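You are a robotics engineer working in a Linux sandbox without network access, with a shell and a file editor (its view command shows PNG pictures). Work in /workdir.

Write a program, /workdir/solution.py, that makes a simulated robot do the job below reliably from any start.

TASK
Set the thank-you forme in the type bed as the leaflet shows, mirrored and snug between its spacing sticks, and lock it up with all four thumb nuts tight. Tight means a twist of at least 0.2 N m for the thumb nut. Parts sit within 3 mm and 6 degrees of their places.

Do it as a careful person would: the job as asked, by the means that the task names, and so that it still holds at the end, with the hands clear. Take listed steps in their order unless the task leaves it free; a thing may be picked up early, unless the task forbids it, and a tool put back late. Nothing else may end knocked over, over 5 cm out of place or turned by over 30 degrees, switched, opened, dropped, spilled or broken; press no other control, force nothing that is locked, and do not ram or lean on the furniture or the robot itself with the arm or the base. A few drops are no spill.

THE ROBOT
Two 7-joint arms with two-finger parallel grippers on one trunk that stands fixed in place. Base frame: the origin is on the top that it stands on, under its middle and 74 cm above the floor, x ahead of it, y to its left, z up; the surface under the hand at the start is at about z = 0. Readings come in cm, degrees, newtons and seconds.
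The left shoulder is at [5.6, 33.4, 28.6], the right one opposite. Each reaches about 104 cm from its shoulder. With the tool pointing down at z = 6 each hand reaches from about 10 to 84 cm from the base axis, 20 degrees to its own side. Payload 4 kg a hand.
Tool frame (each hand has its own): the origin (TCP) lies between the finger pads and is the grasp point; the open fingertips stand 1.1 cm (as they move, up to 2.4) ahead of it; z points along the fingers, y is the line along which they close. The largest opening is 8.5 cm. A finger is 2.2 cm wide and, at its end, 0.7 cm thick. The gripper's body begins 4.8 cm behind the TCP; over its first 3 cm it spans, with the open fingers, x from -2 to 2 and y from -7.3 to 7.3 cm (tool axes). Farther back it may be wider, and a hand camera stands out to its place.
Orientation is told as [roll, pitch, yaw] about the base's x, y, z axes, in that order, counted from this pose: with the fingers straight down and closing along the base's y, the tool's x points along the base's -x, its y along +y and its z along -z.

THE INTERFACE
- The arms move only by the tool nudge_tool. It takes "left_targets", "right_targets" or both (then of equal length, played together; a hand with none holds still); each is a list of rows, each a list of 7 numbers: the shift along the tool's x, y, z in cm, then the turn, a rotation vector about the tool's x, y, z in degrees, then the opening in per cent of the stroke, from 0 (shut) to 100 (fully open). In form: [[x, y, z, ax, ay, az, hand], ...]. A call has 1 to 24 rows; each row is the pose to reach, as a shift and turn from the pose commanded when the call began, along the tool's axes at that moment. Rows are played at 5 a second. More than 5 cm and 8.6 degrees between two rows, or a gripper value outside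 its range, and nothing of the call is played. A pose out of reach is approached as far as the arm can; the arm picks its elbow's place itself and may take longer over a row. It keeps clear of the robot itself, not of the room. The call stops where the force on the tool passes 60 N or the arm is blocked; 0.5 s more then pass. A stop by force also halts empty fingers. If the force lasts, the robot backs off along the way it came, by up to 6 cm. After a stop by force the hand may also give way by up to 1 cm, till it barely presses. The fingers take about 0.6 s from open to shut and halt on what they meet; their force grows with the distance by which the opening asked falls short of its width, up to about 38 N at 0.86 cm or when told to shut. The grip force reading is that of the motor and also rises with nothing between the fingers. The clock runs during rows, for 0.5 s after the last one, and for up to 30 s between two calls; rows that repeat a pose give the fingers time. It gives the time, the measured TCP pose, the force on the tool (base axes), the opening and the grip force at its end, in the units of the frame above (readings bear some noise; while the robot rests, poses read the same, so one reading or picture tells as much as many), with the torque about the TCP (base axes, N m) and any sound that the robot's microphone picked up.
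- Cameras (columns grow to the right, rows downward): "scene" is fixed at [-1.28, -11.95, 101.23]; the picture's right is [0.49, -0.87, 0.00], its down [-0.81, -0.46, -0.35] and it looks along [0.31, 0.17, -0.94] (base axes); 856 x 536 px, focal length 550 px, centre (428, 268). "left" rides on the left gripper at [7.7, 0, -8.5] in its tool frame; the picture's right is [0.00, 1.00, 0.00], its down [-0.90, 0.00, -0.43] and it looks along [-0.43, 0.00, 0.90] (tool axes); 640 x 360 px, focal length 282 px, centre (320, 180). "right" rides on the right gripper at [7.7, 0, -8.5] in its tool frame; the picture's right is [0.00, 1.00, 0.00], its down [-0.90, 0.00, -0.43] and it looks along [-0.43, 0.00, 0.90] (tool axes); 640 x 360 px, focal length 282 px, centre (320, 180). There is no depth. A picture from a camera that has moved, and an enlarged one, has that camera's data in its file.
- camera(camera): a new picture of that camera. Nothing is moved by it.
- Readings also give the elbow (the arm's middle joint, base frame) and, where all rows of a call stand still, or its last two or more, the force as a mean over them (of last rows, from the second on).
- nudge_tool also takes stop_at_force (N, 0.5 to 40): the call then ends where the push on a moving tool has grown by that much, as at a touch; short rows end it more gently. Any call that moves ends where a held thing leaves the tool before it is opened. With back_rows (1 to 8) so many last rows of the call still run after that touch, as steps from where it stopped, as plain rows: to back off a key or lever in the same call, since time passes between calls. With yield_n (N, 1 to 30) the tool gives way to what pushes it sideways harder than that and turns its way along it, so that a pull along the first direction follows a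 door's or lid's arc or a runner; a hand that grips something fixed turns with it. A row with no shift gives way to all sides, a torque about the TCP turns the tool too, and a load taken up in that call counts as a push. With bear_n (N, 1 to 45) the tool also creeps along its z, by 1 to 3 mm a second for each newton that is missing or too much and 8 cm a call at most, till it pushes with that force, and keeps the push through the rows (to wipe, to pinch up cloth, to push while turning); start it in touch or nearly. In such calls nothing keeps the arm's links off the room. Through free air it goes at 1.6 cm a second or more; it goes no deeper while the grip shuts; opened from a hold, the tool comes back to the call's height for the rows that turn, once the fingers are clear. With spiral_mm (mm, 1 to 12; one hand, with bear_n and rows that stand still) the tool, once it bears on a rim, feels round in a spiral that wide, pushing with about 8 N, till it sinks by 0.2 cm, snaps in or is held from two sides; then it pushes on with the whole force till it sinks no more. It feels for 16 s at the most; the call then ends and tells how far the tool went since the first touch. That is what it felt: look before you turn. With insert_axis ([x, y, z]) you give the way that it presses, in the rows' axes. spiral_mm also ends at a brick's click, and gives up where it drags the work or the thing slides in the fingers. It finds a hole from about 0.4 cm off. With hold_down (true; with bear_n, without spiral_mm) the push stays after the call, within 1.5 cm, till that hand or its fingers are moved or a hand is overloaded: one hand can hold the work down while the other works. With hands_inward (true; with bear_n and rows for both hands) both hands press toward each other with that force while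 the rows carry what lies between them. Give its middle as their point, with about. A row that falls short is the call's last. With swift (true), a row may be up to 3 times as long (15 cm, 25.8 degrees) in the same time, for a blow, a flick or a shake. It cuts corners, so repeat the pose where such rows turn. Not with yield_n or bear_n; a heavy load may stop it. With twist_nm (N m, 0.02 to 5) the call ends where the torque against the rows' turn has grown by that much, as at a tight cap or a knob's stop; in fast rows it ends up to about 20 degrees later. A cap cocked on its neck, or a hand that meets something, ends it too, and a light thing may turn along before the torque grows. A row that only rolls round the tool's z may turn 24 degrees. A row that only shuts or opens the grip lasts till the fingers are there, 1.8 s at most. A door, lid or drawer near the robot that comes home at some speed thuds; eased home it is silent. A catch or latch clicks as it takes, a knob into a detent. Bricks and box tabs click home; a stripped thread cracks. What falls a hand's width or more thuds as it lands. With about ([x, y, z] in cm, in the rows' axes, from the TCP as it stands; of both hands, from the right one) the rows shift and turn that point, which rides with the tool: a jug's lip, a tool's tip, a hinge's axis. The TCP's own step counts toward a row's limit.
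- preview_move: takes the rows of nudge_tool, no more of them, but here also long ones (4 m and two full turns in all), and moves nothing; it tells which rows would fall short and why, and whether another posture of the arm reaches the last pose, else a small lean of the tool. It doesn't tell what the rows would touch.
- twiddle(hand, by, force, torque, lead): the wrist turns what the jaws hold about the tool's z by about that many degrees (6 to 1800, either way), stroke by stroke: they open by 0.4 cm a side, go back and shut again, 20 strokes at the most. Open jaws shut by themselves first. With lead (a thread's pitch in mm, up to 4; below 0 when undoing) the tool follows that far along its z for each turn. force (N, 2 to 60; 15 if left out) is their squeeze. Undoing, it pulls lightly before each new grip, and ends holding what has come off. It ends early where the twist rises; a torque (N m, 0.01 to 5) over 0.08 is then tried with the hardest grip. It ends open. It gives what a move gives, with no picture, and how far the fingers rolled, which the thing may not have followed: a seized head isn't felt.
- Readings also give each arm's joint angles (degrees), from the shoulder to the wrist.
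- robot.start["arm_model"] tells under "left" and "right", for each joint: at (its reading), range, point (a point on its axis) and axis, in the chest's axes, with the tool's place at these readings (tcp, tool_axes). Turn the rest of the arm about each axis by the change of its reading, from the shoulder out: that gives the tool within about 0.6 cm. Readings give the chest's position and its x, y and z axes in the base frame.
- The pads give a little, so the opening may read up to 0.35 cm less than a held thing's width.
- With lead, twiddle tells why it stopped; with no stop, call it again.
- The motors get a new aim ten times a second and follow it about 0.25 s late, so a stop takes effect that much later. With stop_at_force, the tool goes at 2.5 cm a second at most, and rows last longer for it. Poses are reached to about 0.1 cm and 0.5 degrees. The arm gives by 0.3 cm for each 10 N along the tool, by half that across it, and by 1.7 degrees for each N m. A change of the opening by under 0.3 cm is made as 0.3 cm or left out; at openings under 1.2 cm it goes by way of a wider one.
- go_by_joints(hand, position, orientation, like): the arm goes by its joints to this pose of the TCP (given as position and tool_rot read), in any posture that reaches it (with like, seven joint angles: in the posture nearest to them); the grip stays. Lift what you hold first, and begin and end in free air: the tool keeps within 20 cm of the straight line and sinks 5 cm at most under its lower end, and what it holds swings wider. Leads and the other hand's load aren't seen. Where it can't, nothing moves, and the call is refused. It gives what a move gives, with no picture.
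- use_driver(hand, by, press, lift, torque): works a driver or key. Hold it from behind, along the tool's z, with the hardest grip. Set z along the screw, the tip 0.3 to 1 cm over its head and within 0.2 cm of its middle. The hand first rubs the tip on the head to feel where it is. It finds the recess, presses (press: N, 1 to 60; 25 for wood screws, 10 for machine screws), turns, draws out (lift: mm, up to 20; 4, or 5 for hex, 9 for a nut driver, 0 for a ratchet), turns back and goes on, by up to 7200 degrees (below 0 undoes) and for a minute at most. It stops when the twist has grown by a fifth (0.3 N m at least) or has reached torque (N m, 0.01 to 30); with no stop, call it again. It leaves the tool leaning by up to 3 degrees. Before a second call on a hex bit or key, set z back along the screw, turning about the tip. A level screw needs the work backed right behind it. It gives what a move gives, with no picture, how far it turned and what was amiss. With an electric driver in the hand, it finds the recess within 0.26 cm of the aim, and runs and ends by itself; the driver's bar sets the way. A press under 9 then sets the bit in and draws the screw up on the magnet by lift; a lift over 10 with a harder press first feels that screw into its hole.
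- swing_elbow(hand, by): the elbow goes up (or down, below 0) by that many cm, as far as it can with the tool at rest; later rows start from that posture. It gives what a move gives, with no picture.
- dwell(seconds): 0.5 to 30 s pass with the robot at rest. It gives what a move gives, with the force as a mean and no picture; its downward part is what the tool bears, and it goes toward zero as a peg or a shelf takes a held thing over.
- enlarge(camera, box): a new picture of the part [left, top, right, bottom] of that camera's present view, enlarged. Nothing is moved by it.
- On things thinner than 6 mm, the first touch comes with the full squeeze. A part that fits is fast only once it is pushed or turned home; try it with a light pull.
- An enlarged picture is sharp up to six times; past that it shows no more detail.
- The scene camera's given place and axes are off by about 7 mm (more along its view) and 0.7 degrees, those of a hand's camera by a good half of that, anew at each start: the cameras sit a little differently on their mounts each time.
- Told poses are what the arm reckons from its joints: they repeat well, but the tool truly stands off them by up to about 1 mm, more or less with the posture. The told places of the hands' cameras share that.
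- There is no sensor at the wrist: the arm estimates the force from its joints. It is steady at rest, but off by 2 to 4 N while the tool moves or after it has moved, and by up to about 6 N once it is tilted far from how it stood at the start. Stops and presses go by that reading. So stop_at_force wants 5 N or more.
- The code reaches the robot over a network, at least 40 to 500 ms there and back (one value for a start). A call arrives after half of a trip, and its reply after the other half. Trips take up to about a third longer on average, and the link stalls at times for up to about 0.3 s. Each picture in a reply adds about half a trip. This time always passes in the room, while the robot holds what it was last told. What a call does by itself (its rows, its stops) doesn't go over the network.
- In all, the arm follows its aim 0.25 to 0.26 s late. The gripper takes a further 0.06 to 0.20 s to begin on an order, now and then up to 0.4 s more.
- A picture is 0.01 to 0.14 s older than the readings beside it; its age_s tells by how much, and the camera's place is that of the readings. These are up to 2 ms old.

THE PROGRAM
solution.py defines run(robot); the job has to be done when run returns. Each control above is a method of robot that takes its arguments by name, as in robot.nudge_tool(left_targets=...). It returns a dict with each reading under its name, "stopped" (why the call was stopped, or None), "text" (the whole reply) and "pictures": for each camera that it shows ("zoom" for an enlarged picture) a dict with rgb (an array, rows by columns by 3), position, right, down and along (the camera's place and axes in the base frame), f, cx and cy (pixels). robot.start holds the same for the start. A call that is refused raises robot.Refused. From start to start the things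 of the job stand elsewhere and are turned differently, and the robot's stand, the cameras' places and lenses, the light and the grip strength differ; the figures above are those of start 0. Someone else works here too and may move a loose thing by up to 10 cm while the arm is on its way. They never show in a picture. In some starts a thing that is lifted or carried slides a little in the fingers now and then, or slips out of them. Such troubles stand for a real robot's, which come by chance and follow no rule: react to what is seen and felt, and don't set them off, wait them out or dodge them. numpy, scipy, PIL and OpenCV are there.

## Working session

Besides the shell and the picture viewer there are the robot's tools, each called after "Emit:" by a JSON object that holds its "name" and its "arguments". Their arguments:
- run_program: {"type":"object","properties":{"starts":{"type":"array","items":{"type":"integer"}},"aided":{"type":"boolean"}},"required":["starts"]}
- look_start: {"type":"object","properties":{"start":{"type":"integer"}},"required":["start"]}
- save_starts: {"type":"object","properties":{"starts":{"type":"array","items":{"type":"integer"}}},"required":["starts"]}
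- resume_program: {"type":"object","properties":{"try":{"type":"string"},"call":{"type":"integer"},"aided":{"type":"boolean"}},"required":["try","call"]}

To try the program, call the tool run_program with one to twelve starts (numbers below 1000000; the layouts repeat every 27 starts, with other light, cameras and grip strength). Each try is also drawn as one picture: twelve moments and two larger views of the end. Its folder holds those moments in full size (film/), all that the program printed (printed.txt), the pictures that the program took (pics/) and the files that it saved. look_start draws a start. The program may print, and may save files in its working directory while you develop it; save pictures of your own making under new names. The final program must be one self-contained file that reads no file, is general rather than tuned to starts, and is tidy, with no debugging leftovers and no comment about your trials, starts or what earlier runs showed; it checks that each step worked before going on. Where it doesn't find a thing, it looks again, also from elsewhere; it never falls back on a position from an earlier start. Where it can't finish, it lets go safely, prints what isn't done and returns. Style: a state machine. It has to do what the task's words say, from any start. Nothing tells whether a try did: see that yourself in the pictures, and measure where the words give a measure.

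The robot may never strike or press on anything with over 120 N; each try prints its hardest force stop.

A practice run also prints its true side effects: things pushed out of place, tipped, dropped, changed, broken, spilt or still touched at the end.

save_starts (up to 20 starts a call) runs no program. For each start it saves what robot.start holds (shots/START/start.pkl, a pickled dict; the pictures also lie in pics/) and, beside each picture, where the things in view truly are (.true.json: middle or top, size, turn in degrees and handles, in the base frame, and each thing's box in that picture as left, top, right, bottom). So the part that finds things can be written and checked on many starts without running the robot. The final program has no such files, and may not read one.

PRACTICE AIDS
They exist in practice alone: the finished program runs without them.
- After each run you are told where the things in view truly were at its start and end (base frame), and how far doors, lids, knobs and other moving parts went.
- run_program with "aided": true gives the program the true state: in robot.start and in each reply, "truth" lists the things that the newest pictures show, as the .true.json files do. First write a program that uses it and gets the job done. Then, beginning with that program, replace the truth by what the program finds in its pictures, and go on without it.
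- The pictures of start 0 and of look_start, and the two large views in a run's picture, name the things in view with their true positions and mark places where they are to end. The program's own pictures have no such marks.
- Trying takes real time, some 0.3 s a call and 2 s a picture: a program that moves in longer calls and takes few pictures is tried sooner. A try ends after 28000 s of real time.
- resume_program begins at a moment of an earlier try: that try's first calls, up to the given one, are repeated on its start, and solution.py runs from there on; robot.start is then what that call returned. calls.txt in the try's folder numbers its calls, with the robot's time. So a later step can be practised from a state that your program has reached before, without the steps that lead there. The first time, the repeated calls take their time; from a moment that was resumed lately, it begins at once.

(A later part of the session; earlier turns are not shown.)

```bash
cd /workdir/dev && sed -n 1,420p p4_job.py
```

```text
# ---------------------------------------------------------------- gripping

UP = np.array([0, 0, 1.0])
SMALL_LEANS, LARGE_LEANS = range(-35, 36, 5), range(-60, 61, 5)


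def twins(shape, pose):
    """The poses in which a part looks the same as in this one."""
    step = {"stick": 180, "nut": 30}.get(shape.kind, 360)
    return [pose @ turn(z=yaw) for yaw in range(0, 360, step)]


def deviation(shape, pose, goal):
    """How far a part is from a goal, as a shift and a turn in the goal's axes."""
    if shape is NUT:
        pose = pose @ turn(z=-heading((inv(goal) @ pose)[:, 0]))
    if shape.name in (STICK.name, "H", "O") and pose[:3, 0] @ goal[:3, 0] < 0:
        pose = pose @ turn(z=180)
    return between(goal, pose)


def settled(thing):
    """The thing as it would lie flat, with the least turn."""
    axes = thing.pose[:3, :3].T
    if thing.shape is NUT:
        axes = [axes[2], unit(np.cross(axes[2], np.cross(UP, axes[2])))]
    axis = max([*axes, *np.negative(axes)], key=lambda axis: axis[2])
    tilt = unit(np.cross(axis, UP)) * np.degrees(np.arccos(min(axis[2], 1)))
    return Thing(thing.shape, moved(thing.pose, (0, 0, 0, *tilt)))


def righted(thing):
    """A tumbled thing after the quarter turn that brings it nearer to standing right way up."""
    pose = settled(thing).pose
    axes = [np.cross(pose[:3, 2], UP), pose[:3, 1], pose[:3, 2]]
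    axis = next(axis for axis in axes
                if norm(axis[:2]) > 0.9 and np.abs(axis @ pose[:3, :3]) @ thing.shape.size < STROKE)
    return Thing(thing.shape, moved(pose, (0, 0, 0, *(90 * axis))))


@dataclass
class Grip:
    """A way to hold a part: its pose in the tool's frame, and its width between the pads.

    With a cant, the hand is tipped toward one finger as it takes the part."""
    cost: float
    held: np.ndarray
    width: float
    cant: float

    def tool(self, pose):
        return pose @ inv(self.held)

    def taking(self, pose):
        tips = shift(z=fingertip(self.width))
        return self.tool(pose) @ tips @ turn(x=self.cant) @ inv(tips)


def grips(thing, tips, leans=None, cants=(0,)):
    """Ways to grip a thing from above, with the fingertips at these heights over its foot.

    Without leans the grip is square: upright, in the middle and across the thing's own y."""
    flat = settled(thing)
    shape, pose, foot = flat.shape, flat.pose, flat.foot
    height = 2 * (pose[2, 3] - foot)
    if shape is not NUT:
        jaws = [(12 * (axis != 1), heading(pose[:, axis]), shape.size[axis])
                for axis in (range(3) if leans else [1])
                if abs(pose[2, axis]) < 0.5 and shape.size[axis] < STROKE]
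    elif abs(pose[2, 2]) < 0.5:
        jaws = [(0, heading(pose[:, 2]) + 90, shape.size[0])]
    else:
        jaws = [(0, heading(pose[:, 0]) + yaw, shape.size[0]) for yaw in range(0, 180, 30)]
    far = 2.5 if shape.size[0] > STROKE > height else 0.45
    found = []
    for (cost, yaw, width), side, tip, lean, offset, cant in product(
            jaws, (-90, 90), tips, leans or [0], (0, far, -far) if leans else [0], cants):
        level = foot + max(tip, 0.2 + 1.1 * abs(np.sin(np.radians(lean))) + 0.4 * abs(cant), height - 3.5)
        tool = (shift(*pose[:2, 3], level) @ turn(z=yaw + side) @ shift(offset) @ turn(y=lean)
                @ DOWN @ shift(z=-fingertip(width)))
        found.append(Grip(cost + 12 * (offset != 0) + 15 * (tip != tips[0]) + 40 * abs(cant),
                          inv(tool) @ pose, width, 50 * cant / (width + 1.5)))
    return found


def carrying_grips(thing, leans=SMALL_LEANS, cants=(0,)):
    return grips(thing, (0.75, 1.35) if thing.shape.kind == "sort" else (0.3, 0.85), leans, cants)


def hand_room(tool, width, opening, boxes):
    """The least distance of the hand from the boxes while the fingers move from a width to an opening."""
    fingers = apply(tool, [point for gap in np.linspace(width, opening, 3) for point in finger_points(gap)])
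    centres = np.vstack([fingers, apply(tool, HAND_BALLS[3:, :3])])
    radii = np.r_[np.zeros(len(fingers)), HAND_BALLS[3:, 3]]
    return np.min(np.array([centres[:, 2], *(box_distance(centres, *box) for box in boxes)]) - radii)


@dataclass
class Transfer:
    """A planned move of the present thing, and the state that ends it."""
    arm: Arm
    grip: Grip
    opening: float
    goal: np.ndarray
    finish: object


# ---------------------------------------------------------------- the job

# Where to look for parts, in the bed's frame.
SURVEY = [(36, 10), (8, 32), (-14, 6), (-16, 28), (-37, 26), (-36, 2)]
CLEAR_HEIGHT = 8      # of the hand over a grip, on its way to it or from it
HOVER_HEIGHT = 3      # of the hand over a grip, for the last look at the part
CARRY_HEIGHT = 4.6    # of a carried part's foot over the table: over the studs and nuts
SLACK = 0.2           # how far each finger opens to let go
SNUG = 0.12           # how far past touching a push is aimed; the arm gives by that much
THREAD = 0.6          # how far a nut runs down its stud
NUT_TORQUE = 0.4
MOST_TRIES, MOST_TROUBLES = 16, 20


def around(point, radius):
    return np.add(point, np.c_[circle(radius, corners=8), np.zeros(8)])


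def works_at(arm, tool):
    return arm.reaches(tool) and arm.reaches(raised(tool, CLEAR_HEIGHT))


def torque_reached(report):
    """The torque that the wrist reached, by the reason that it gives for ending a twiddle."""
    slipped = re.search(r"at about (\d+\.\d+) N m", report)
    return float(slipped[1]) if slipped else NUT_TORQUE * ("torque asked" in report)


class Job:
    """The state machine. Each state is a method that returns the next one."""

    def __init__(self, robot):
        self.rig = Rig(robot)
        self.arm = self.rig.arms[0]
        self.slots = leaflet_slots()
        self.bed = self.leaflet = self.case = None
        self.things, self.survey_views = [], []
        self.slot = self.thing = self.transfer = self.missing = None
        self.jammed = False
        self.troubles = 0

    def run(self):
        state = self.find_bed
        while state:
            try:
                state = state()
            except Trouble as trouble:
                print(f"{state.__name__}: {trouble}")
                self.troubles += 1
                if state == self.finish:
                    break
                state = self.recover if self.troubles < MOST_TROUBLES else self.finish
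        left = [slot.label for slot in self.slots if not slot.done]
        print(f"Not done: {', '.join(left)}." if left else "The forme is set and locked up.")

    # ---- what is known of the table

    def placed(self, slot):
        """The part of a slot as it sits when it is in place."""
        return Thing(slot.shape, self.bed @ slot.pose)

    def known(self, kind=None):
        """The loose and the placed parts, or those of one kind."""
        things = self.things + [self.placed(slot) for slot in self.slots if slot.filled]
        return [thing for thing in things if thing is not self.thing and kind in (None, thing.shape.kind)]

    def higher_than(self, thing):
        return [other for other in self.known() if other.pose[2, 3] > thing.pose[2, 3] + 0.25]

    def lacks(self, shape):
        return (sum(thing.shape is shape for thing in self.things)
                < sum(slot.shape is shape and not slot.filled for slot in self.slots))

    def in_bed(self, pose, margin=0):
        offset = (inv(self.bed) @ pose)[:2, 3] - BED_MIDDLE[:2]
        return bool(np.all(np.abs(offset) < BED.size[:2] / 2 + margin))

    def on_table(self, pose):
        """Whether a place is off the robot and the leaflet, whose pictures look like the parts."""
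        return all(box_distance(pose[:3, 3], *box[:2]) > -0.5 for box in self.rig.obstacles)

    def floor(self, pose):
        """The level of the table, the case's floor or the bed's plate under a pose."""
        if self.in_bed(pose):
            return PLATE_Z
        return float(levels(pose[:3, 3], [(self.case.pose, CASE.size)] if self.case else []))

    def boxes(self, pose, radius=14):
        """What stands round a pose, the present thing apart."""
        boxes = [(self.bed @ place, size) for place, size in BED_BOXES]
        boxes += [(self.case.pose @ place, size) for place, size in CASE_BOXES if self.case]
        boxes += [(thing.pose, size) for thing in self.known() for size in thing.shape.boxes]
        return [box for box in boxes if box_distance((*pose[:2, 3], 1), *box) < radius]

    def remember(self, seen):
        for thing in seen:
            if not any(slot.filled and slot.shape is thing.shape and apart(self.bed @ slot.pose, thing.pose) < 1.5
                       for slot in self.slots):
                self.things = [old for old in self.things if apart(old.pose, thing.pose) > 1.1] + [thing]

    def lose(self, shape, place):
        """Forgets the present thing and has it looked for, starting at a place."""
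        self.things = [thing for thing in self.things if thing is not self.thing]
        self.missing = shape, np.array([*place[:2, 3], 0])
        return self.search

    def doubt_forme(self):
        """Marks the parts of the forme that can be seen whole, to be looked at again."""
        for slot, following in zip(self.slots, self.slots[1:]):
            slot.doubted = slot.filled and (slot.shape.kind == "sort" or slot.shape is STICK and not following.filled)

    def sits_in(self, slot, thing):
        error = deviation(slot.shape, thing.pose, self.bed @ slot.pose)
        if slot.shape is NUT:
            return norm(error[:2]) < 0.5 and error[2] < THREAD + 0.4 and thing.pose[2, 2] > 0.95
        return norm(error[:2]) < 0.2 and error[2] < 0.3 and norm(error[3:]) < 3

    def before_slot(self, thing):
        """Whether a sort or stick stands on the plate, ready to be slid into its slot."""
        x, y, z, *turned = deviation(thing.shape, thing.pose, self.bed @ self.slot.pose)
        return (thing.shape.kind in ("sort", "stick") and thing.upright
                and -0.4 < x < 2.5 and -0.4 < y < 4.6 and abs(z) < 0.3 and norm(turned) < 12)

    def free_spots(self, thing):
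        """Poses for a thing on bare table, near it and toward the bed first."""
        bare = [(view, view.mask("table")) for view in self.survey_views]
        grid = np.array(list(product(np.linspace(-1, 1, 9), repeat=3))) * (thing.shape.size / 2 + 2.5)
        middle = apply(self.bed, BED_MIDDLE)[:2]
        places = sorted(product(np.arange(18, 60, 3.0), np.arange(-45, 50, 3.0)),
                        key=lambda place: norm(place - thing.pose[:2, 3]) + 0.5 * norm(place - middle))
        for place, yaw in product(places, (0, 45, -45, 90, -90, 135, -135, 180)):
            pose = turn(z=yaw) @ thing.pose
            pose[:3, 3] = *place, thing.pose[2, 3] - thing.foot
            area = apply(pose, grid) * (1, 1, 0)
            if (np.any([sample(mask, view.project(area)[None])[0] for view, mask in bare], axis=0).all()
                    and all(box_distance(area + (0, 0, 0.7), *box[:2]).min() > 0.6
                            for box in self.boxes(pose) + self.rig.obstacles)):
                yield pose

    # ---- looking

    def look_at(self, point, height, unlike=()):
        """Brings a camera over the point: as squarely as it can, or else from other sides than these views."""
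        sights = [(point - view.pose[:3, 3])[:2] / height for view in unlike]
        options = []
        for arm, yaw, lean, ahead, aside in product(self.rig.arms, range(0, 360, 30), (0, 12, -12, 24, -24),
                                                    (0.15, 0.45), (0, 0.4, -0.4)):
            outward = heading(point - arm.shoulder)
            attitude = turn(z=outward) @ turn(y=lean) @ turn(z=yaw - outward) @ DOWN
            sight = apply(turn(z=yaw), (ahead, aside, -1))
            x, y, z = sight @ (attitude @ CAMERA)[:3, :3]
            tool = shift(*(point - sight * height - apply(attitude, CAMERA[:3, 3]))) @ attitude
            if abs(x / z) < 0.55 and -0.12 < y / z < 0.1 and arm.reaches(tool, 2):
                slant = -min(norm(sight[:2] - other) for other in sights) if sights else norm(sight[:2])
                options.append((60 * slant + abs(lean) + self.effort(arm, tool), arm, tool))
        if not options:
            raise Trouble("no camera can be brought there")
        _, arm, tool = min(options, key=lambda option: option[0])
        self.arm, arm.opening = arm, STROKE
        arm.travel(tool)

    def look_at_bed(self):
        """Renews the bed's pose from where the hand is. Tells whether the bed was seen there."""
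        view = self.arm.look(apply(self.bed, BED_MIDDLE + BED.corners))
        view.hide(self.known())
        if self.arm.holding:
            view.hide([Thing(self.thing.shape, self.arm.pose @ self.transfer.grip.held)])
        bed = fit(BED, raised(self.bed, -self.bed[2, 3]), [view], (0.1, 0.1, 0.03, 0.02, 0.02, 0.1), 0.3)
        if bed.quality > 0.45:
            self.bed = shift(*bed.pose[:3, 3]) @ turn(z=heading(bed.pose[:, 0]))
        return bed.quality > 0.45

    def scan(self, point, height, radius, sorts):
        """Looks down on the table round a point. Returns the view, if any, and the parts that lie flat."""
        try:
            self.look_at(point, height)
        except Trouble:
            return None, []
        view = self.arm.look(around(point, radius))
        self.survey_views = (self.survey_views + [view])[:10]
        for pose, length, width in view.blobs("case", 0):
            if abs(length - CASE.size[0]) < 3 and abs(width - CASE.size[1]) < 3:
                case = best_fit(CASE, [pose, pose @ turn(z=90)], [view], reach=2)
                if case.quality > GOOD_FIT and view.shows(apply(case.pose, CASE.edges[:, 0])).mean() > 0.76:
                    self.case = case
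        seen = find_plain_parts(view, self.floor)
        for rivals in islice(match_glyphs(view, point, radius, self.floor), 24) if sorts else ():
            place = rivals[0].pose[:3, 3]
            seen += find_sorts(self.arm.look(around(place, 3.5)), place, 1.5, self.floor)
        return view, [thing for thing in seen if self.on_table(thing.pose)]

    def silhouettes(self, shape, pose, views):
        supports = [box for box in self.boxes(pose, shape.size.max() / 2 + 2) if min(box[1][:2]) > 0.6 or shape is not BAR]
        return Silhouettes(shape, views, self.known(shape.kind), supports)

    def examine(self, shape, pose):
        """Looks at a place from three sides and notes the part there, whichever way up it lies."""
        point, views = np.array([*pose[:2, 3], 2]), []
        for _ in range(3):
            self.look_at(point, 20, views)
            views.append(self.arm.look(around(point, shape.size.max() / 2 + 3)))
        thing = self.silhouettes(shape, pose, views).anywhere(pose)
        if thing.quality > GOOD_FIT:
            if shape in (STICK, BAR) and thing.pose[2, 2] < 0:
                thing.pose = thing.pose @ turn(y=180)
            if thing.pose[2, 2] > 0 and np.abs(thing.pose[2, :2]) @ shape.size[:2] < 0.5:
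                flat = settled(thing)
                support = levels(apply(flat.pose, 0.85 * shape.body), self.silhouettes(shape, pose, []).supports).max()
                thing = self.see_again(views[0], Thing(shape, raised(flat.pose, support - flat.foot)))
            self.remember([thing] if thing else [])

    def see_again(self, view, thing):
        """The thing as the view shows it near its known pose, or None."""
        shape = thing.shape
        if not thing.upright:
            seen = self.silhouettes(shape, thing.pose, [view]).near(thing.pose)
            return seen if seen.quality > GOOD_FIT else None
        view.hide(self.higher_than(thing))
        if shape.kind == "sort":
            sorts = find_sorts(view, thing.pose[:3, 3], 1.2, lambda _: thing.foot)
            seen = next((sort for sort in sorts if sort.shape is shape), None)
        else:
            seen = best_fit(shape, [thing.pose, thing.pose @ turn(z=180)] if shape is BAR else [thing.pose], [view])
        if seen is None or seen.quality < GOOD_FIT:
            return None
        if shape.name != "H" or self.in_bed(seen.pose):
            seen.pose = thing.pose @ motion(deviation(shape, seen.pose, thing.pose))
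        return seen

    def measure_hold(self):
        """Sees how the thing sits in the fingers, in which it may have slid."""
        arm, grip, shape = self.arm, self.transfer.grip, self.thing.shape
        if not arm.holding:
            raise Trouble(f"the {shape.name} has left the fingers")
        pads = arm.pose @ shift(z=fingertip(grip.width) - 0.5)
        from_pads = inv(pads) @ arm.pose @ grip.held
        view = arm.look(apply(pads @ from_pads, 1.2 * shape.corners))

        def local_pose(x, view):
            return inv(view.pose) @ pads @ motion(x) @ from_pads

        x, quality = fit_edges(shape, [view], local_pose, (0.3, 0.03, 0.3, 0.1, 0.3, 0.2), 0.5)
        if x[2] < 0.25:
            x, quality = fit_edges(shape, [view], local_pose, (0.3, 0.03, 0.005, 0.1, 0.1, 0.2), 0.25)
        if quality > 0.45:
            grip.held = inv(arm.pose) @ pads @ motion(x) @ from_pads

    # ---- planning

    def effort(self, arm, tool):
        """A cost for bringing an arm to a pose from where it is."""
        return 8 * (arm is not self.arm) + abs(arm.stance(tool)[5] - arm.roll) / 30 + arm.strain(tool)

    def handiest(self, ways):
        """The arm and the pose, of those given, that take the least effort."""
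        ways = [way for way in ways if works_at(*way)]
        if not ways:
            raise Trouble("no hand reaches there")
        return min(ways, key=lambda way: self.effort(*way))

    def plan(self, thing, options, goals, finish):
        """The cheapest Transfer that takes the thing to the first goal that can be reached, or None."""
        picks, boxes = [], self.boxes(thing.pose)
        for grip in options:
            tool = grip.taking(thing.pose)
            arms = [arm for arm in self.rig.arms if works_at(arm, tool)]
            spare = next((spare for spare in (1.4, 0.9, 0.6, 0.4)
                          if arms and hand_room(tool, grip.width, grip.width + 1.6 * spare, boxes) > 0.05), None)
            if spare:
                cost = grip.cost + 14 / spare + 60 * norm(tool[:2, 2]) + sum(
                    50 * (tool[:3, 1] @ failed[:3, 1]) ** 2 / (1 + 2 * norm(tool[:3, 3] - failed[:3, 3]))
                    for failed in self.slot.failed_grips)
                picks += [(cost + self.effort(arm, tool), arm, grip, grip.width + spare) for arm in arms]
        for goal in goals if picks else ():
            boxes, best, least = self.boxes(goal), None, np.inf
            for (cost, arm, grip, opening), twin in product(sorted(picks, key=lambda pick: pick[0]),
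                                                            twins(thing.shape, goal)):
                tool = grip.tool(twin)
                if (cost < least and works_at(arm, tool) and cost + arm.strain(tool) < least
                        and hand_room(tool, grip.width, grip.width + 2 * SLACK, boxes) > 0.03):
                    best, least = Transfer(arm, grip, opening, twin, finish), cost + arm.strain(tool)
            if best:
                return best
        return None

    def plan_fitting(self, thing):
        """The move that ends with a sort, bar or nut in its slot."""
        shape, goal = thing.shape, self.bed @ self.slot.pose
        if not thing.upright:
            return None
        if shape is BAR:
            return self.plan(thing, grips(thing, [0.55]), [raised(goal, rise) for rise in (1.05, 1.9)], self.lay_bar)
        if shape is NUT:
            return self.plan(thing, grips(thing, [0.45]), [goal], self.start_nut)
        options = grips(thing, STICK.size[2] + np.array([0.14, 0.4]))
        for grip in options:
            grip.held = grip.held @ shift(-0.2)
        return self.plan(thing, options, [goal], self.slide_sort)

    def plan_entry(self, thing):
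        """The move that stands a sort or stick on the plate before its slot."""
        offsets = ([(0.35, 2.1)] if thing.shape is STICK
                   else [(0.3, 1.6), (0.3, 2.5), (0.8, 1.6), (1.8, 1.6), (1.8, 3.9)])
        goals = [self.bed @ self.slot.pose @ shift(*offset) for offset in offsets]
        return self.plan(thing, carrying_grips(thing), goals, self.put_down)

    def plan_righting(self, thing):
        """The move that gives a tumbled part a quarter turn."""
        goals = islice(self.free_spots(righted(thing)), 160)
        return self.plan(thing, carrying_grips(thing, LARGE_LEANS), goals, self.put_down)

    def plan_aside(self, thing, onward=lambda thing: True):
        """The move that lays the thing on bare table, where onward has a move for it."""
```

```bash
cd /workdir/dev && sed -n 421,830p p4_job.py
```

```text
        def goals():
            spots = islice(self.free_spots(settled(thing)), 400)
            return islice((spot for spot in spots if onward(Thing(thing.shape, spot))), 40)

        return (self.plan(thing, carrying_grips(thing), goals(), self.put_down)
                or self.plan(thing, carrying_grips(thing, LARGE_LEANS, (0, -1, 1)), goals(), self.put_down))

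    def plan_drag(self, thing):
        """The move that draws the thing along under the fingertips, to where it can be gripped."""
        def suits(goal):
            way = [apply(pose, thing.shape.body) for pose in np.linspace(thing.pose, goal, 10)[1:]]
            return (all(box_distance(np.add(way, (0, 0, 0.3)), pose, size).min() > rounding
                        for pose, size, rounding in obstacles)
                    and self.plan(Thing(thing.shape, goal), carrying_grips(thing), [goal], None))

        obstacles = self.rig.obstacles + [(*box, 0) for box in self.boxes(thing.pose, 20)]
        top = shift(*thing.pose[:2, 3], 2 * thing.pose[2, 3] - thing.foot)
        tools = [top @ shift(z=1.1 * abs(np.sin(np.radians(lean)))) @ turn(z=yaw) @ turn(y=lean) @ DOWN
                 @ shift(z=-fingertip(0)) for yaw, lean in product(range(0, 360, 15), SMALL_LEANS)]
        goals = (shift(*step) @ thing.pose for length in (9, 4, 13) for step in circle(length, corners=12))
        return self.plan(thing, [Grip(0, inv(tool) @ thing.pose, 0, 0) for tool in tools],
                         filter(suits, goals), self.drag)

    def plan_approach(self, thing):
        """The next move of the thing toward its slot."""
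        if not settled(thing).upright:
            onward = self.plan_righting
        else:
            onward = self.plan_fitting if thing.shape in (BAR, NUT) else self.plan_entry
        return onward(thing) or self.plan_aside(thing, onward) or self.plan_drag(thing)

    # ---- handling

    def let_go(self):
        arm = self.arm
        self.thing.pose = self.transfer.goal
        arm.set_fingers(max(arm.gap, self.transfer.grip.width) + 2 * SLACK)
        arm.line(raised(arm.pose, 0.8), raised(arm.pose, 2.2), raised(arm.pose, CLEAR_HEIGHT))

    def pusher(self, slot, x, y, z, yaw):
        """The tool's pose with the shut fingertips at a place in a stick's slot."""
        return self.bed @ slot.pose @ shift(x, y, z + fingertip(0) - 0.25) @ turn(z=yaw) @ DOWN

    def reach_over(self, slot):
        """Brings a hand over a stick's slot. Returns its turn against the slot."""
        self.arm, tool = self.handiest((arm, self.pusher(slot, 4, 1, 0, yaw))
                                       for arm in self.rig.arms for yaw in (0, 180)
                                       if all(works_at(arm, self.pusher(slot, x, 2, 0, yaw)) for x in (0, 9)))
        self.arm.opening = STROKE
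        yaw = heading(-(inv(self.bed) @ tool)[:, 0])
        self.arm.travel(self.pusher(slot, 0, 1, CLEAR_HEIGHT, yaw))
        self.look_at_bed()
        return yaw

    def push_home(self, slot, offset, yaw):
        """Pushes a stick up to the line above it and along to the side fence, where the fingers have room."""
        arm = self.arm
        end, side = STICK.size[:2] / 2 + 1.12
        x, y = np.maximum(offset, 0) + 0.55
        arm.set_fingers(0)
        for start, stop in (((0, side + y), (0, side - SNUG)), ((end + x, 0.7), (end - SNUG, 0.7))):
            start, stop = (self.pusher(slot, *place, 0, yaw) for place in (start, stop))
            if hand_room(start, 0, 0, self.boxes(start)) > 0:
                if arm.line(raised(start, 3.5)) or arm.feel(start):
                    raise Trouble("the fingers met something on their way down")
                if arm.feel(stop, stop, stop, start, step=0.3):
                    arm.line(start)
                arm.line(raised(start, 3.5))
        arm.line(self.pusher(slot, 0, 0, CLEAR_HEIGHT, yaw), step=3)
        arm.set_fingers(STROKE)

    def thread_on(self):
        """Lowers the held part over the tips of its studs."""
        arm, shape, grip = self.arm, self.thing.shape, self.transfer.grip
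        self.look_at_bed()
        goal = self.placed(self.slot)
        if shape is NUT:
            goal.pose = goal.pose @ turn(z=heading((inv(goal.pose) @ arm.pose @ grip.held)[:, 0]))
        touch = raised(grip.tool(goal.pose), STUD_Z - goal.foot)
        arm.feel(raised(touch, 0.35))
        arm.feel(raised(touch, -0.55), step=0.15)
        if arm.pose[2, 3] > touch[2, 3] - 0.3:
            arm.feel_round()
        if arm.pose[2, 3] > touch[2, 3] - 0.3 or apart(arm.pose, touch) > 0.5:
            raise Trouble(f"the {shape.name} did not go onto its stud")

    # ---- states

    def find_bed(self):
        for arm in self.rig.arms:
            self.bed = find_bed(arm.look())
            if self.bed is not None:
                return self.find_leaflet
        for bearing, arm in product((25, 0, 50), self.rig.arms):
            for yaw in (60, 100):
                arm.fly(shift(*arm.shoulder[:2], 34) @ turn(z=-arm.side * bearing) @ shift(30)
                        @ turn(z=-arm.side * (yaw - bearing / 2)) @ turn(y=-12) @ DOWN)
                self.bed = find_bed(arm.look())
                if self.bed is not None:
                    return self.find_leaflet
        raise Trouble("the bed is not to be seen")

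    def find_leaflet(self):
        """Locates the leaflet with the scene camera, and once more with the arms out of its view."""
        for _ in range(2):
            view = View(self.rig.call("camera", camera="scene")["pictures"]["scene"])
            self.leaflet = find_leaflet(view, self.bed)
            self.rig.learn_room(self.bed, *self.leaflet)
            for arm in self.rig.arms:
                arm.park()
        return self.calibrate

    def calibrate(self):
        """Finds how each camera sits on its mount, and how it sees the table, from views of the bed."""
        for self.arm in self.rig.arms[::-1]:
            arm, middle = self.arm, apply(self.bed, BED_MIDDLE)
            facing = shift(*middle) @ turn(z=heading(middle - arm.shoulder))
            rolls = np.array([-135, -80, -25, 25, 80, 135]) * (1 if arm.roll < 0 else -1)
            views = []
            for roll, aside, height in zip(rolls, (8, -8, 8, -8, 8, -8), (20, 10, 20, 10, 10, 20)):
                poses = [facing @ turn(y=-lean) @ turn(z=180 + roll) @ shift(2, y, height) @ DOWN
                         for lean in (0, 8, -8, 16, -16) for y in (aside, -aside, 0)]
                pose = next(filter(arm.reaches, poses), None)
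                if pose is not None:
                    arm.travel(pose)
                    views.append(arm.look(apply(self.bed, BED_MIDDLE + 1.1 * BED.corners)))
            x, quality = fit_edges(
                BED, views, lambda x, view: inv(view.pose @ motion(x[6:])) @ self.bed @ motion(x),
                (2, 2, 0.01, 0.02, 0.02, 5, 0.4, 0.4, 0.6, 0.4, 0.4, 0.4), 1.5)
            if len(views) < 3 or quality < GOOD_FIT:
                raise Trouble("the cameras could not be calibrated on the bed")
            self.bed = self.bed @ motion(x * (1, 1, 0, 0, 0, 1, *[0] * 6))
            arm.mount_error = arm.mount_error @ motion(x[6:])
            rim = apply(self.bed, BED_MIDDLE + (BED.edges[:, 0] - BED_MIDDLE) * (1.25, 1.25, 0))
            colours = np.vstack([sample(view.log_colour, view.project(rim)[None])[0][view.shows(rim)]
                                 for view in views])
            arm.table_colour = np.median(colours - colours[:, 1:2], axis=0)
        self.rig.learn_room(self.bed, *self.leaflet)
        return self.survey

    def survey(self):
        """Notes where the parts lie."""
        for spot in SURVEY:
            at_case = spot[0] > BED_X
            self.remember(self.scan(apply(self.bed, (*spot, 0)), 34, 17 if at_case else 30, at_case)[1])
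        return self.next_step

    def next_step(self):
        """Turns to the first step of the leaflet that is not done."""
        self.thing = None
        self.slot = next((slot for slot in self.slots if not slot.done), self.slots[-1])
        if any(slot.doubted for slot in self.slots) and not any(self.in_bed(thing.pose) for thing in self.things):
            return self.inspect
        self.slot.tries += 1
        if self.slot.done or self.slot.tries > MOST_TRIES:
            return self.finish
        return self.tighten if self.slot.filled else self.choose

    def choose(self):
        """Settles on the part to move for the present slot, and on its move."""
        slot, goal = self.slot, self.bed @ self.slot.pose
        candidates = sorted((thing for thing in self.things if thing.shape is slot.shape),
                            key=lambda thing: apart(thing.pose, goal) - 20 * self.in_bed(thing.pose, 2))
        for self.thing in candidates:
            if self.sits_in(slot, self.thing):
                return self.accept
        for self.thing in self.things:
            if self.in_bed(self.thing.pose, 1) and (self.jammed or self.thing.shape is not slot.shape):
                self.transfer = self.plan_aside(self.thing)
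                if self.transfer:
                    return self.approach
        if self.jammed:
            return self.tamp
        self.thing = None
        for self.thing in candidates:
            ready = self.before_slot(self.thing)
            if ready and slot.shape is STICK:
                return self.push_stick
            self.transfer = ready and self.plan_fitting(self.thing) or self.plan_approach(self.thing)
            if self.transfer:
                return self.approach
        fellows = [thing for thing in self.things if thing.shape.kind == slot.shape.kind]
        return self.lose(slot.shape, (self.thing or next(iter(fellows), self.placed(slot))).pose)

    def search(self):
        """Looks for a missing part: where it was lost, then over the whole table."""
        shape, place = self.missing
        aside = apply(turn(z=140 * self.slot.tries), (5, 0, 0))
        spots = [place] + [apply(self.bed, (*spot, 0)) + aside for spot in SURVEY + [BED_MIDDLE[:2]]]
        for spot in sorted(spots, key=lambda spot: norm(spot - place)):
            view, seen = self.scan(spot, 30, 18 if shape.kind == "sort" else 25, shape.kind == "sort")
            fresh = [thing for thing in seen if thing.shape is shape
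                     and all(apart(thing.pose, old.pose) > 1.1 for old in self.known(shape.kind))]
            self.remember(thing for thing in seen if thing not in fresh)
            patches = view.blobs(shape.kind, 2, self.known(shape.kind) + fresh) if view else []
            strays = [pose for pose, length, _ in patches
                      if 0.4 * shape.size.max() < length < shape.size.max() + 4 and self.on_table(pose)]
            for pose in [thing.pose for thing in fresh] + sorted(strays, key=lambda pose: norm(pose[:3, 3] - spot)):
                with suppress(Trouble):
                    self.examine(shape, pose)
                if not self.lacks(shape):
                    return self.next_step
        return self.next_step

    def approach(self):
        """Brings the hand over the thing and takes a last close look at it."""
        thing, grip = self.thing, self.transfer.grip
        arm = self.arm = self.transfer.arm
        arm.opening = self.transfer.opening
        tool = grip.taking(thing.pose)
        self.slot.failed_grips.append(tool)
        arm.travel(raised(tool, CLEAR_HEIGHT))
        self.slot.failed_grips.pop()
        if self.in_bed(thing.pose):
            self.look_at_bed()
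        arm.line(raised(tool, HOVER_HEIGHT))
        seen = self.see_again(arm.look(thing.surroundings()), thing)
        if seen:
            change, thing.pose = between(thing.pose, seen.pose), seen.pose
            if norm(change[:3]) < 0.5 and norm(change[3:]) < 5:
                return self.drag if self.transfer.finish == self.drag else self.pick
        arm.line(raised(tool, CLEAR_HEIGHT))
        return self.next_step if seen else self.lose(thing.shape, thing.pose)

    def pick(self):
        """Grips the thing."""
        arm, thing, grip = self.arm, self.thing, self.transfer.grip
        tool = grip.taking(thing.pose)
        self.slot.failed_grips.append(tool)
        if arm.feel(raised(tool, 2.2), tool):
            raise Trouble("the fingers met something on their way down")
        arm.set_fingers(0)
        if abs(arm.gap - grip.width) > (0.35 if thing.upright and not grip.cant else 0.6):
            arm.set_fingers(self.transfer.opening)
            raise Trouble(f"the fingers did not close squarely on the {thing.shape.name}")
        self.slot.failed_grips.pop()
        grip.held = shift(*between(arm.pose, tool)[:3] * (1, 0, 1)) @ grip.held
        return self.slide_sort if self.transfer.finish == self.slide_sort else self.carry

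    def carry(self):
        """Takes the thing over its goal, clear of all that stands on the way."""
        arm, shape, grip = self.arm, self.thing.shape, self.transfer.grip
        here, goal = Thing(shape, arm.pose @ grip.held), Thing(shape, self.transfer.goal)
        arm.load = apply(grip.held, shape.corners)
        stopped = arm.line(raised(arm.pose, max(0, CARRY_HEIGHT - here.foot)), step=1.2)
        if stopped:
            raise Trouble(stopped)
        arm.travel(raised(grip.tool(goal.pose), CARRY_HEIGHT - goal.foot), step=2.5)
        self.measure_hold()
        return self.transfer.finish

    def put_down(self):
        self.arm.feel(raised(self.transfer.grip.tool(self.transfer.goal), -0.06))
        self.let_go()
        return self.next_step

    def drag(self):
        """Draws the thing toward its goal under the shut fingertips, and has it looked for there."""
        start, end = (raised(self.transfer.grip.tool(pose), -0.25) for pose in (self.thing.pose, self.transfer.goal))
        self.arm.set_fingers(0)
        self.arm.line(raised(start, 1))
        self.arm.line(start, start, end, raised(end, 3), step=1)
        self.arm.set_fingers(STROKE)
        self.arm.line(raised(end, CLEAR_HEIGHT))
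        return self.lose(self.thing.shape, self.transfer.goal)

    def slide_sort(self):
        """Sets the sort against its neighbour and the stick above its line, with a light push."""
        goal = self.transfer.goal = self.bed @ self.slot.pose
        ahead = between(goal, self.thing.pose)[1]
        way = [self.thing.pose @ shift(z=0.12), goal @ shift(0.25, ahead, 0.12), goal @ shift(0.25, 0.1, 0.08),
               goal @ shift(-SNUG, 0.05, 0.06), goal @ shift(-SNUG, -SNUG, 0.05), goal @ shift(-SNUG / 2, -SNUG / 2)]
        self.arm.feel(*map(self.transfer.grip.tool, way))
        self.let_go()
        return self.check

    def push_stick(self):
        """Pushes the stick that lies before its slot into it."""
        yaw = self.reach_over(self.slot)
        seen = self.see_again(self.arm.look(self.thing.surroundings()), self.thing)
        if seen is None:
            return self.lose(STICK, self.thing.pose)
        self.push_home(self.slot, deviation(STICK, seen.pose, self.bed @ self.slot.pose)[:2], yaw)
        return self.check

    def tamp(self):
        """Closes the forme up at each stick, after a lock bar has found no room beside it."""
        self.thing, self.jammed = None, False
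        for slot in self.slots:
            if slot.shape is STICK and slot.filled:
                self.push_home(slot, (0.35, 0.6), self.reach_over(slot))
        self.doubt_forme()
        return self.next_step

    def lay_bar(self):
        """Threads the bar onto its studs as far as the fingers have room, and lets it slide home."""
        arm = self.arm
        self.thread_on()
        arm.feel(raised(arm.pose, self.transfer.grip.tool(self.transfer.goal)[2, 3] - arm.pose[2, 3]), step=0.2)
        self.transfer.goal = self.bed @ self.slot.pose
        self.let_go()
        return self.check

    def start_nut(self):
        """Sets the nut on its stud, down to where the thread begins."""
        self.thread_on()
        self.let_go()
        return self.check

    def tighten(self):
        """Spins the nut down its thread until it takes the torque."""
        loose = Thing(NUT, raised(self.bed @ self.slot.pose, THREAD))
        arm, tool = self.handiest(product(self.rig.arms, [grip.tool(loose.pose) for grip in grips(loose, [0.3])]))
        self.arm, arm.opening = arm, NUT.size[0] + 1
        arm.travel(raised(tool, CLEAR_HEIGHT))
        if arm.line(raised(tool, 2)) or arm.feel(tool):
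            raise Trouble("the fingers met something on their way down")
        for _ in range(5):
            report = self.rig.call("twiddle", hand=arm.name, by=1800, lead=1, torque=NUT_TORQUE)["stopped"] or ""
            arm.opening = arm.gap
            if report:
                break
            arm.feel(shift(*tool[:3, 3]) @ turn(z=heading(-arm.pose[:, 0])) @ DOWN)
        self.slot.tight = torque_reached(report) >= 0.75 * NUT_TORQUE
        arm.line(raised(arm.pose, 2), raised(arm.pose, CLEAR_HEIGHT))
        return self.check

    def sees_placed(self, slot):
        """Whether a picture from where the hand is shows the slot's part in its place."""
        goal = self.placed(slot)
        view = self.arm.look(goal.surroundings())
        view.hide(self.higher_than(goal))
        if slot.shape is NUT:
            seen = best_fit(NUT, [goal.pose, raised(goal.pose, THREAD)], [view], (0.04, 0.04, 0.5, 0.1, 0.1, 1), 0.3)
            slot.tight = slot.tight and seen.pose[2, 3] < goal.pose[2, 3] + THREAD / 2
        else:
            seen = fit(slot.shape, goal.pose, [view], reach=0.3)
        return seen.quality > GOOD_FIT and self.sits_in(slot, seen)

    def check(self):
        """Sees whether the part sits in its slot."""
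        slot = self.slot
        if not self.look_at_bed():
            self.doubt_forme()
        if self.sees_placed(slot):
            return self.accept
        slot.filled = slot.tight = False
        self.jammed = slot.shape is BAR
        return self.lose(slot.shape, self.bed @ slot.pose)

    def accept(self):
        """Books the part as placed. The forme is looked over when it is complete, and again at the end."""
        self.slot.filled, self.jammed = True, False
        self.things = [thing for thing in self.things if thing is not self.thing]
        if self.slot.shape in (STICK, NUT) and all(slot.done for slot in self.slots if slot.shape is self.slot.shape):
            self.doubt_forme()
        return self.next_step

    def inspect(self):
        """Looks from above whether the bed and the parts in doubt are still in their places."""
        self.look_at(apply(self.bed, (7, 6, PLATE_Z)), 26)
        if not self.look_at_bed():
            found = find_bed(self.arm.look())
            self.bed = self.bed if found is None else found
        for slot in self.slots:
            doubted, slot.doubted = slot.doubted, False
            if doubted and not self.sees_placed(slot):
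                slot.filled = False
                return self.lose(slot.shape, self.bed @ slot.pose)
        return self.next_step

    def recover(self):
        """Puts back what the hand still holds, or else frees the hand and has the part looked for."""
        arm = self.arm
        self.rig.call("dwell", seconds=1)
        if arm.holding:
            goals = (goal for goal in chain([self.thing.pose], self.free_spots(self.thing))
                     if works_at(arm, self.transfer.grip.tool(goal)))
            self.transfer.goal, self.transfer.finish = next(goals, self.thing.pose), self.put_down
            return self.carry
        place = arm.pose if arm.opening == 0 or self.thing is None else self.thing.pose
        arm.line(raised(arm.pose, max(0, 12 - arm.pose[2, 3])))
        arm.set_fingers(STROKE)
        if self.slot is None:
            return self.find_bed
        if self.in_bed(place, 6):
            self.doubt_forme()
        return self.lose(self.thing.shape, place) if self.thing else self.next_step

    def finish(self):
        """Sets down what is still held and takes both hands away, open."""
        if self.arm.holding:
            self.arm.feel(raised(self.arm.pose, -CARRY_HEIGHT - 1))
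            self.let_go()
        for arm in (self.arm, self.arm.other):
            if not arm.parked:
                arm.line(raised(arm.pose, max(0, 12 - arm.pose[2, 3])))
                arm.opening = STROKE
                arm.park()
        return None


def run(robot):
    Job(robot).run()
```

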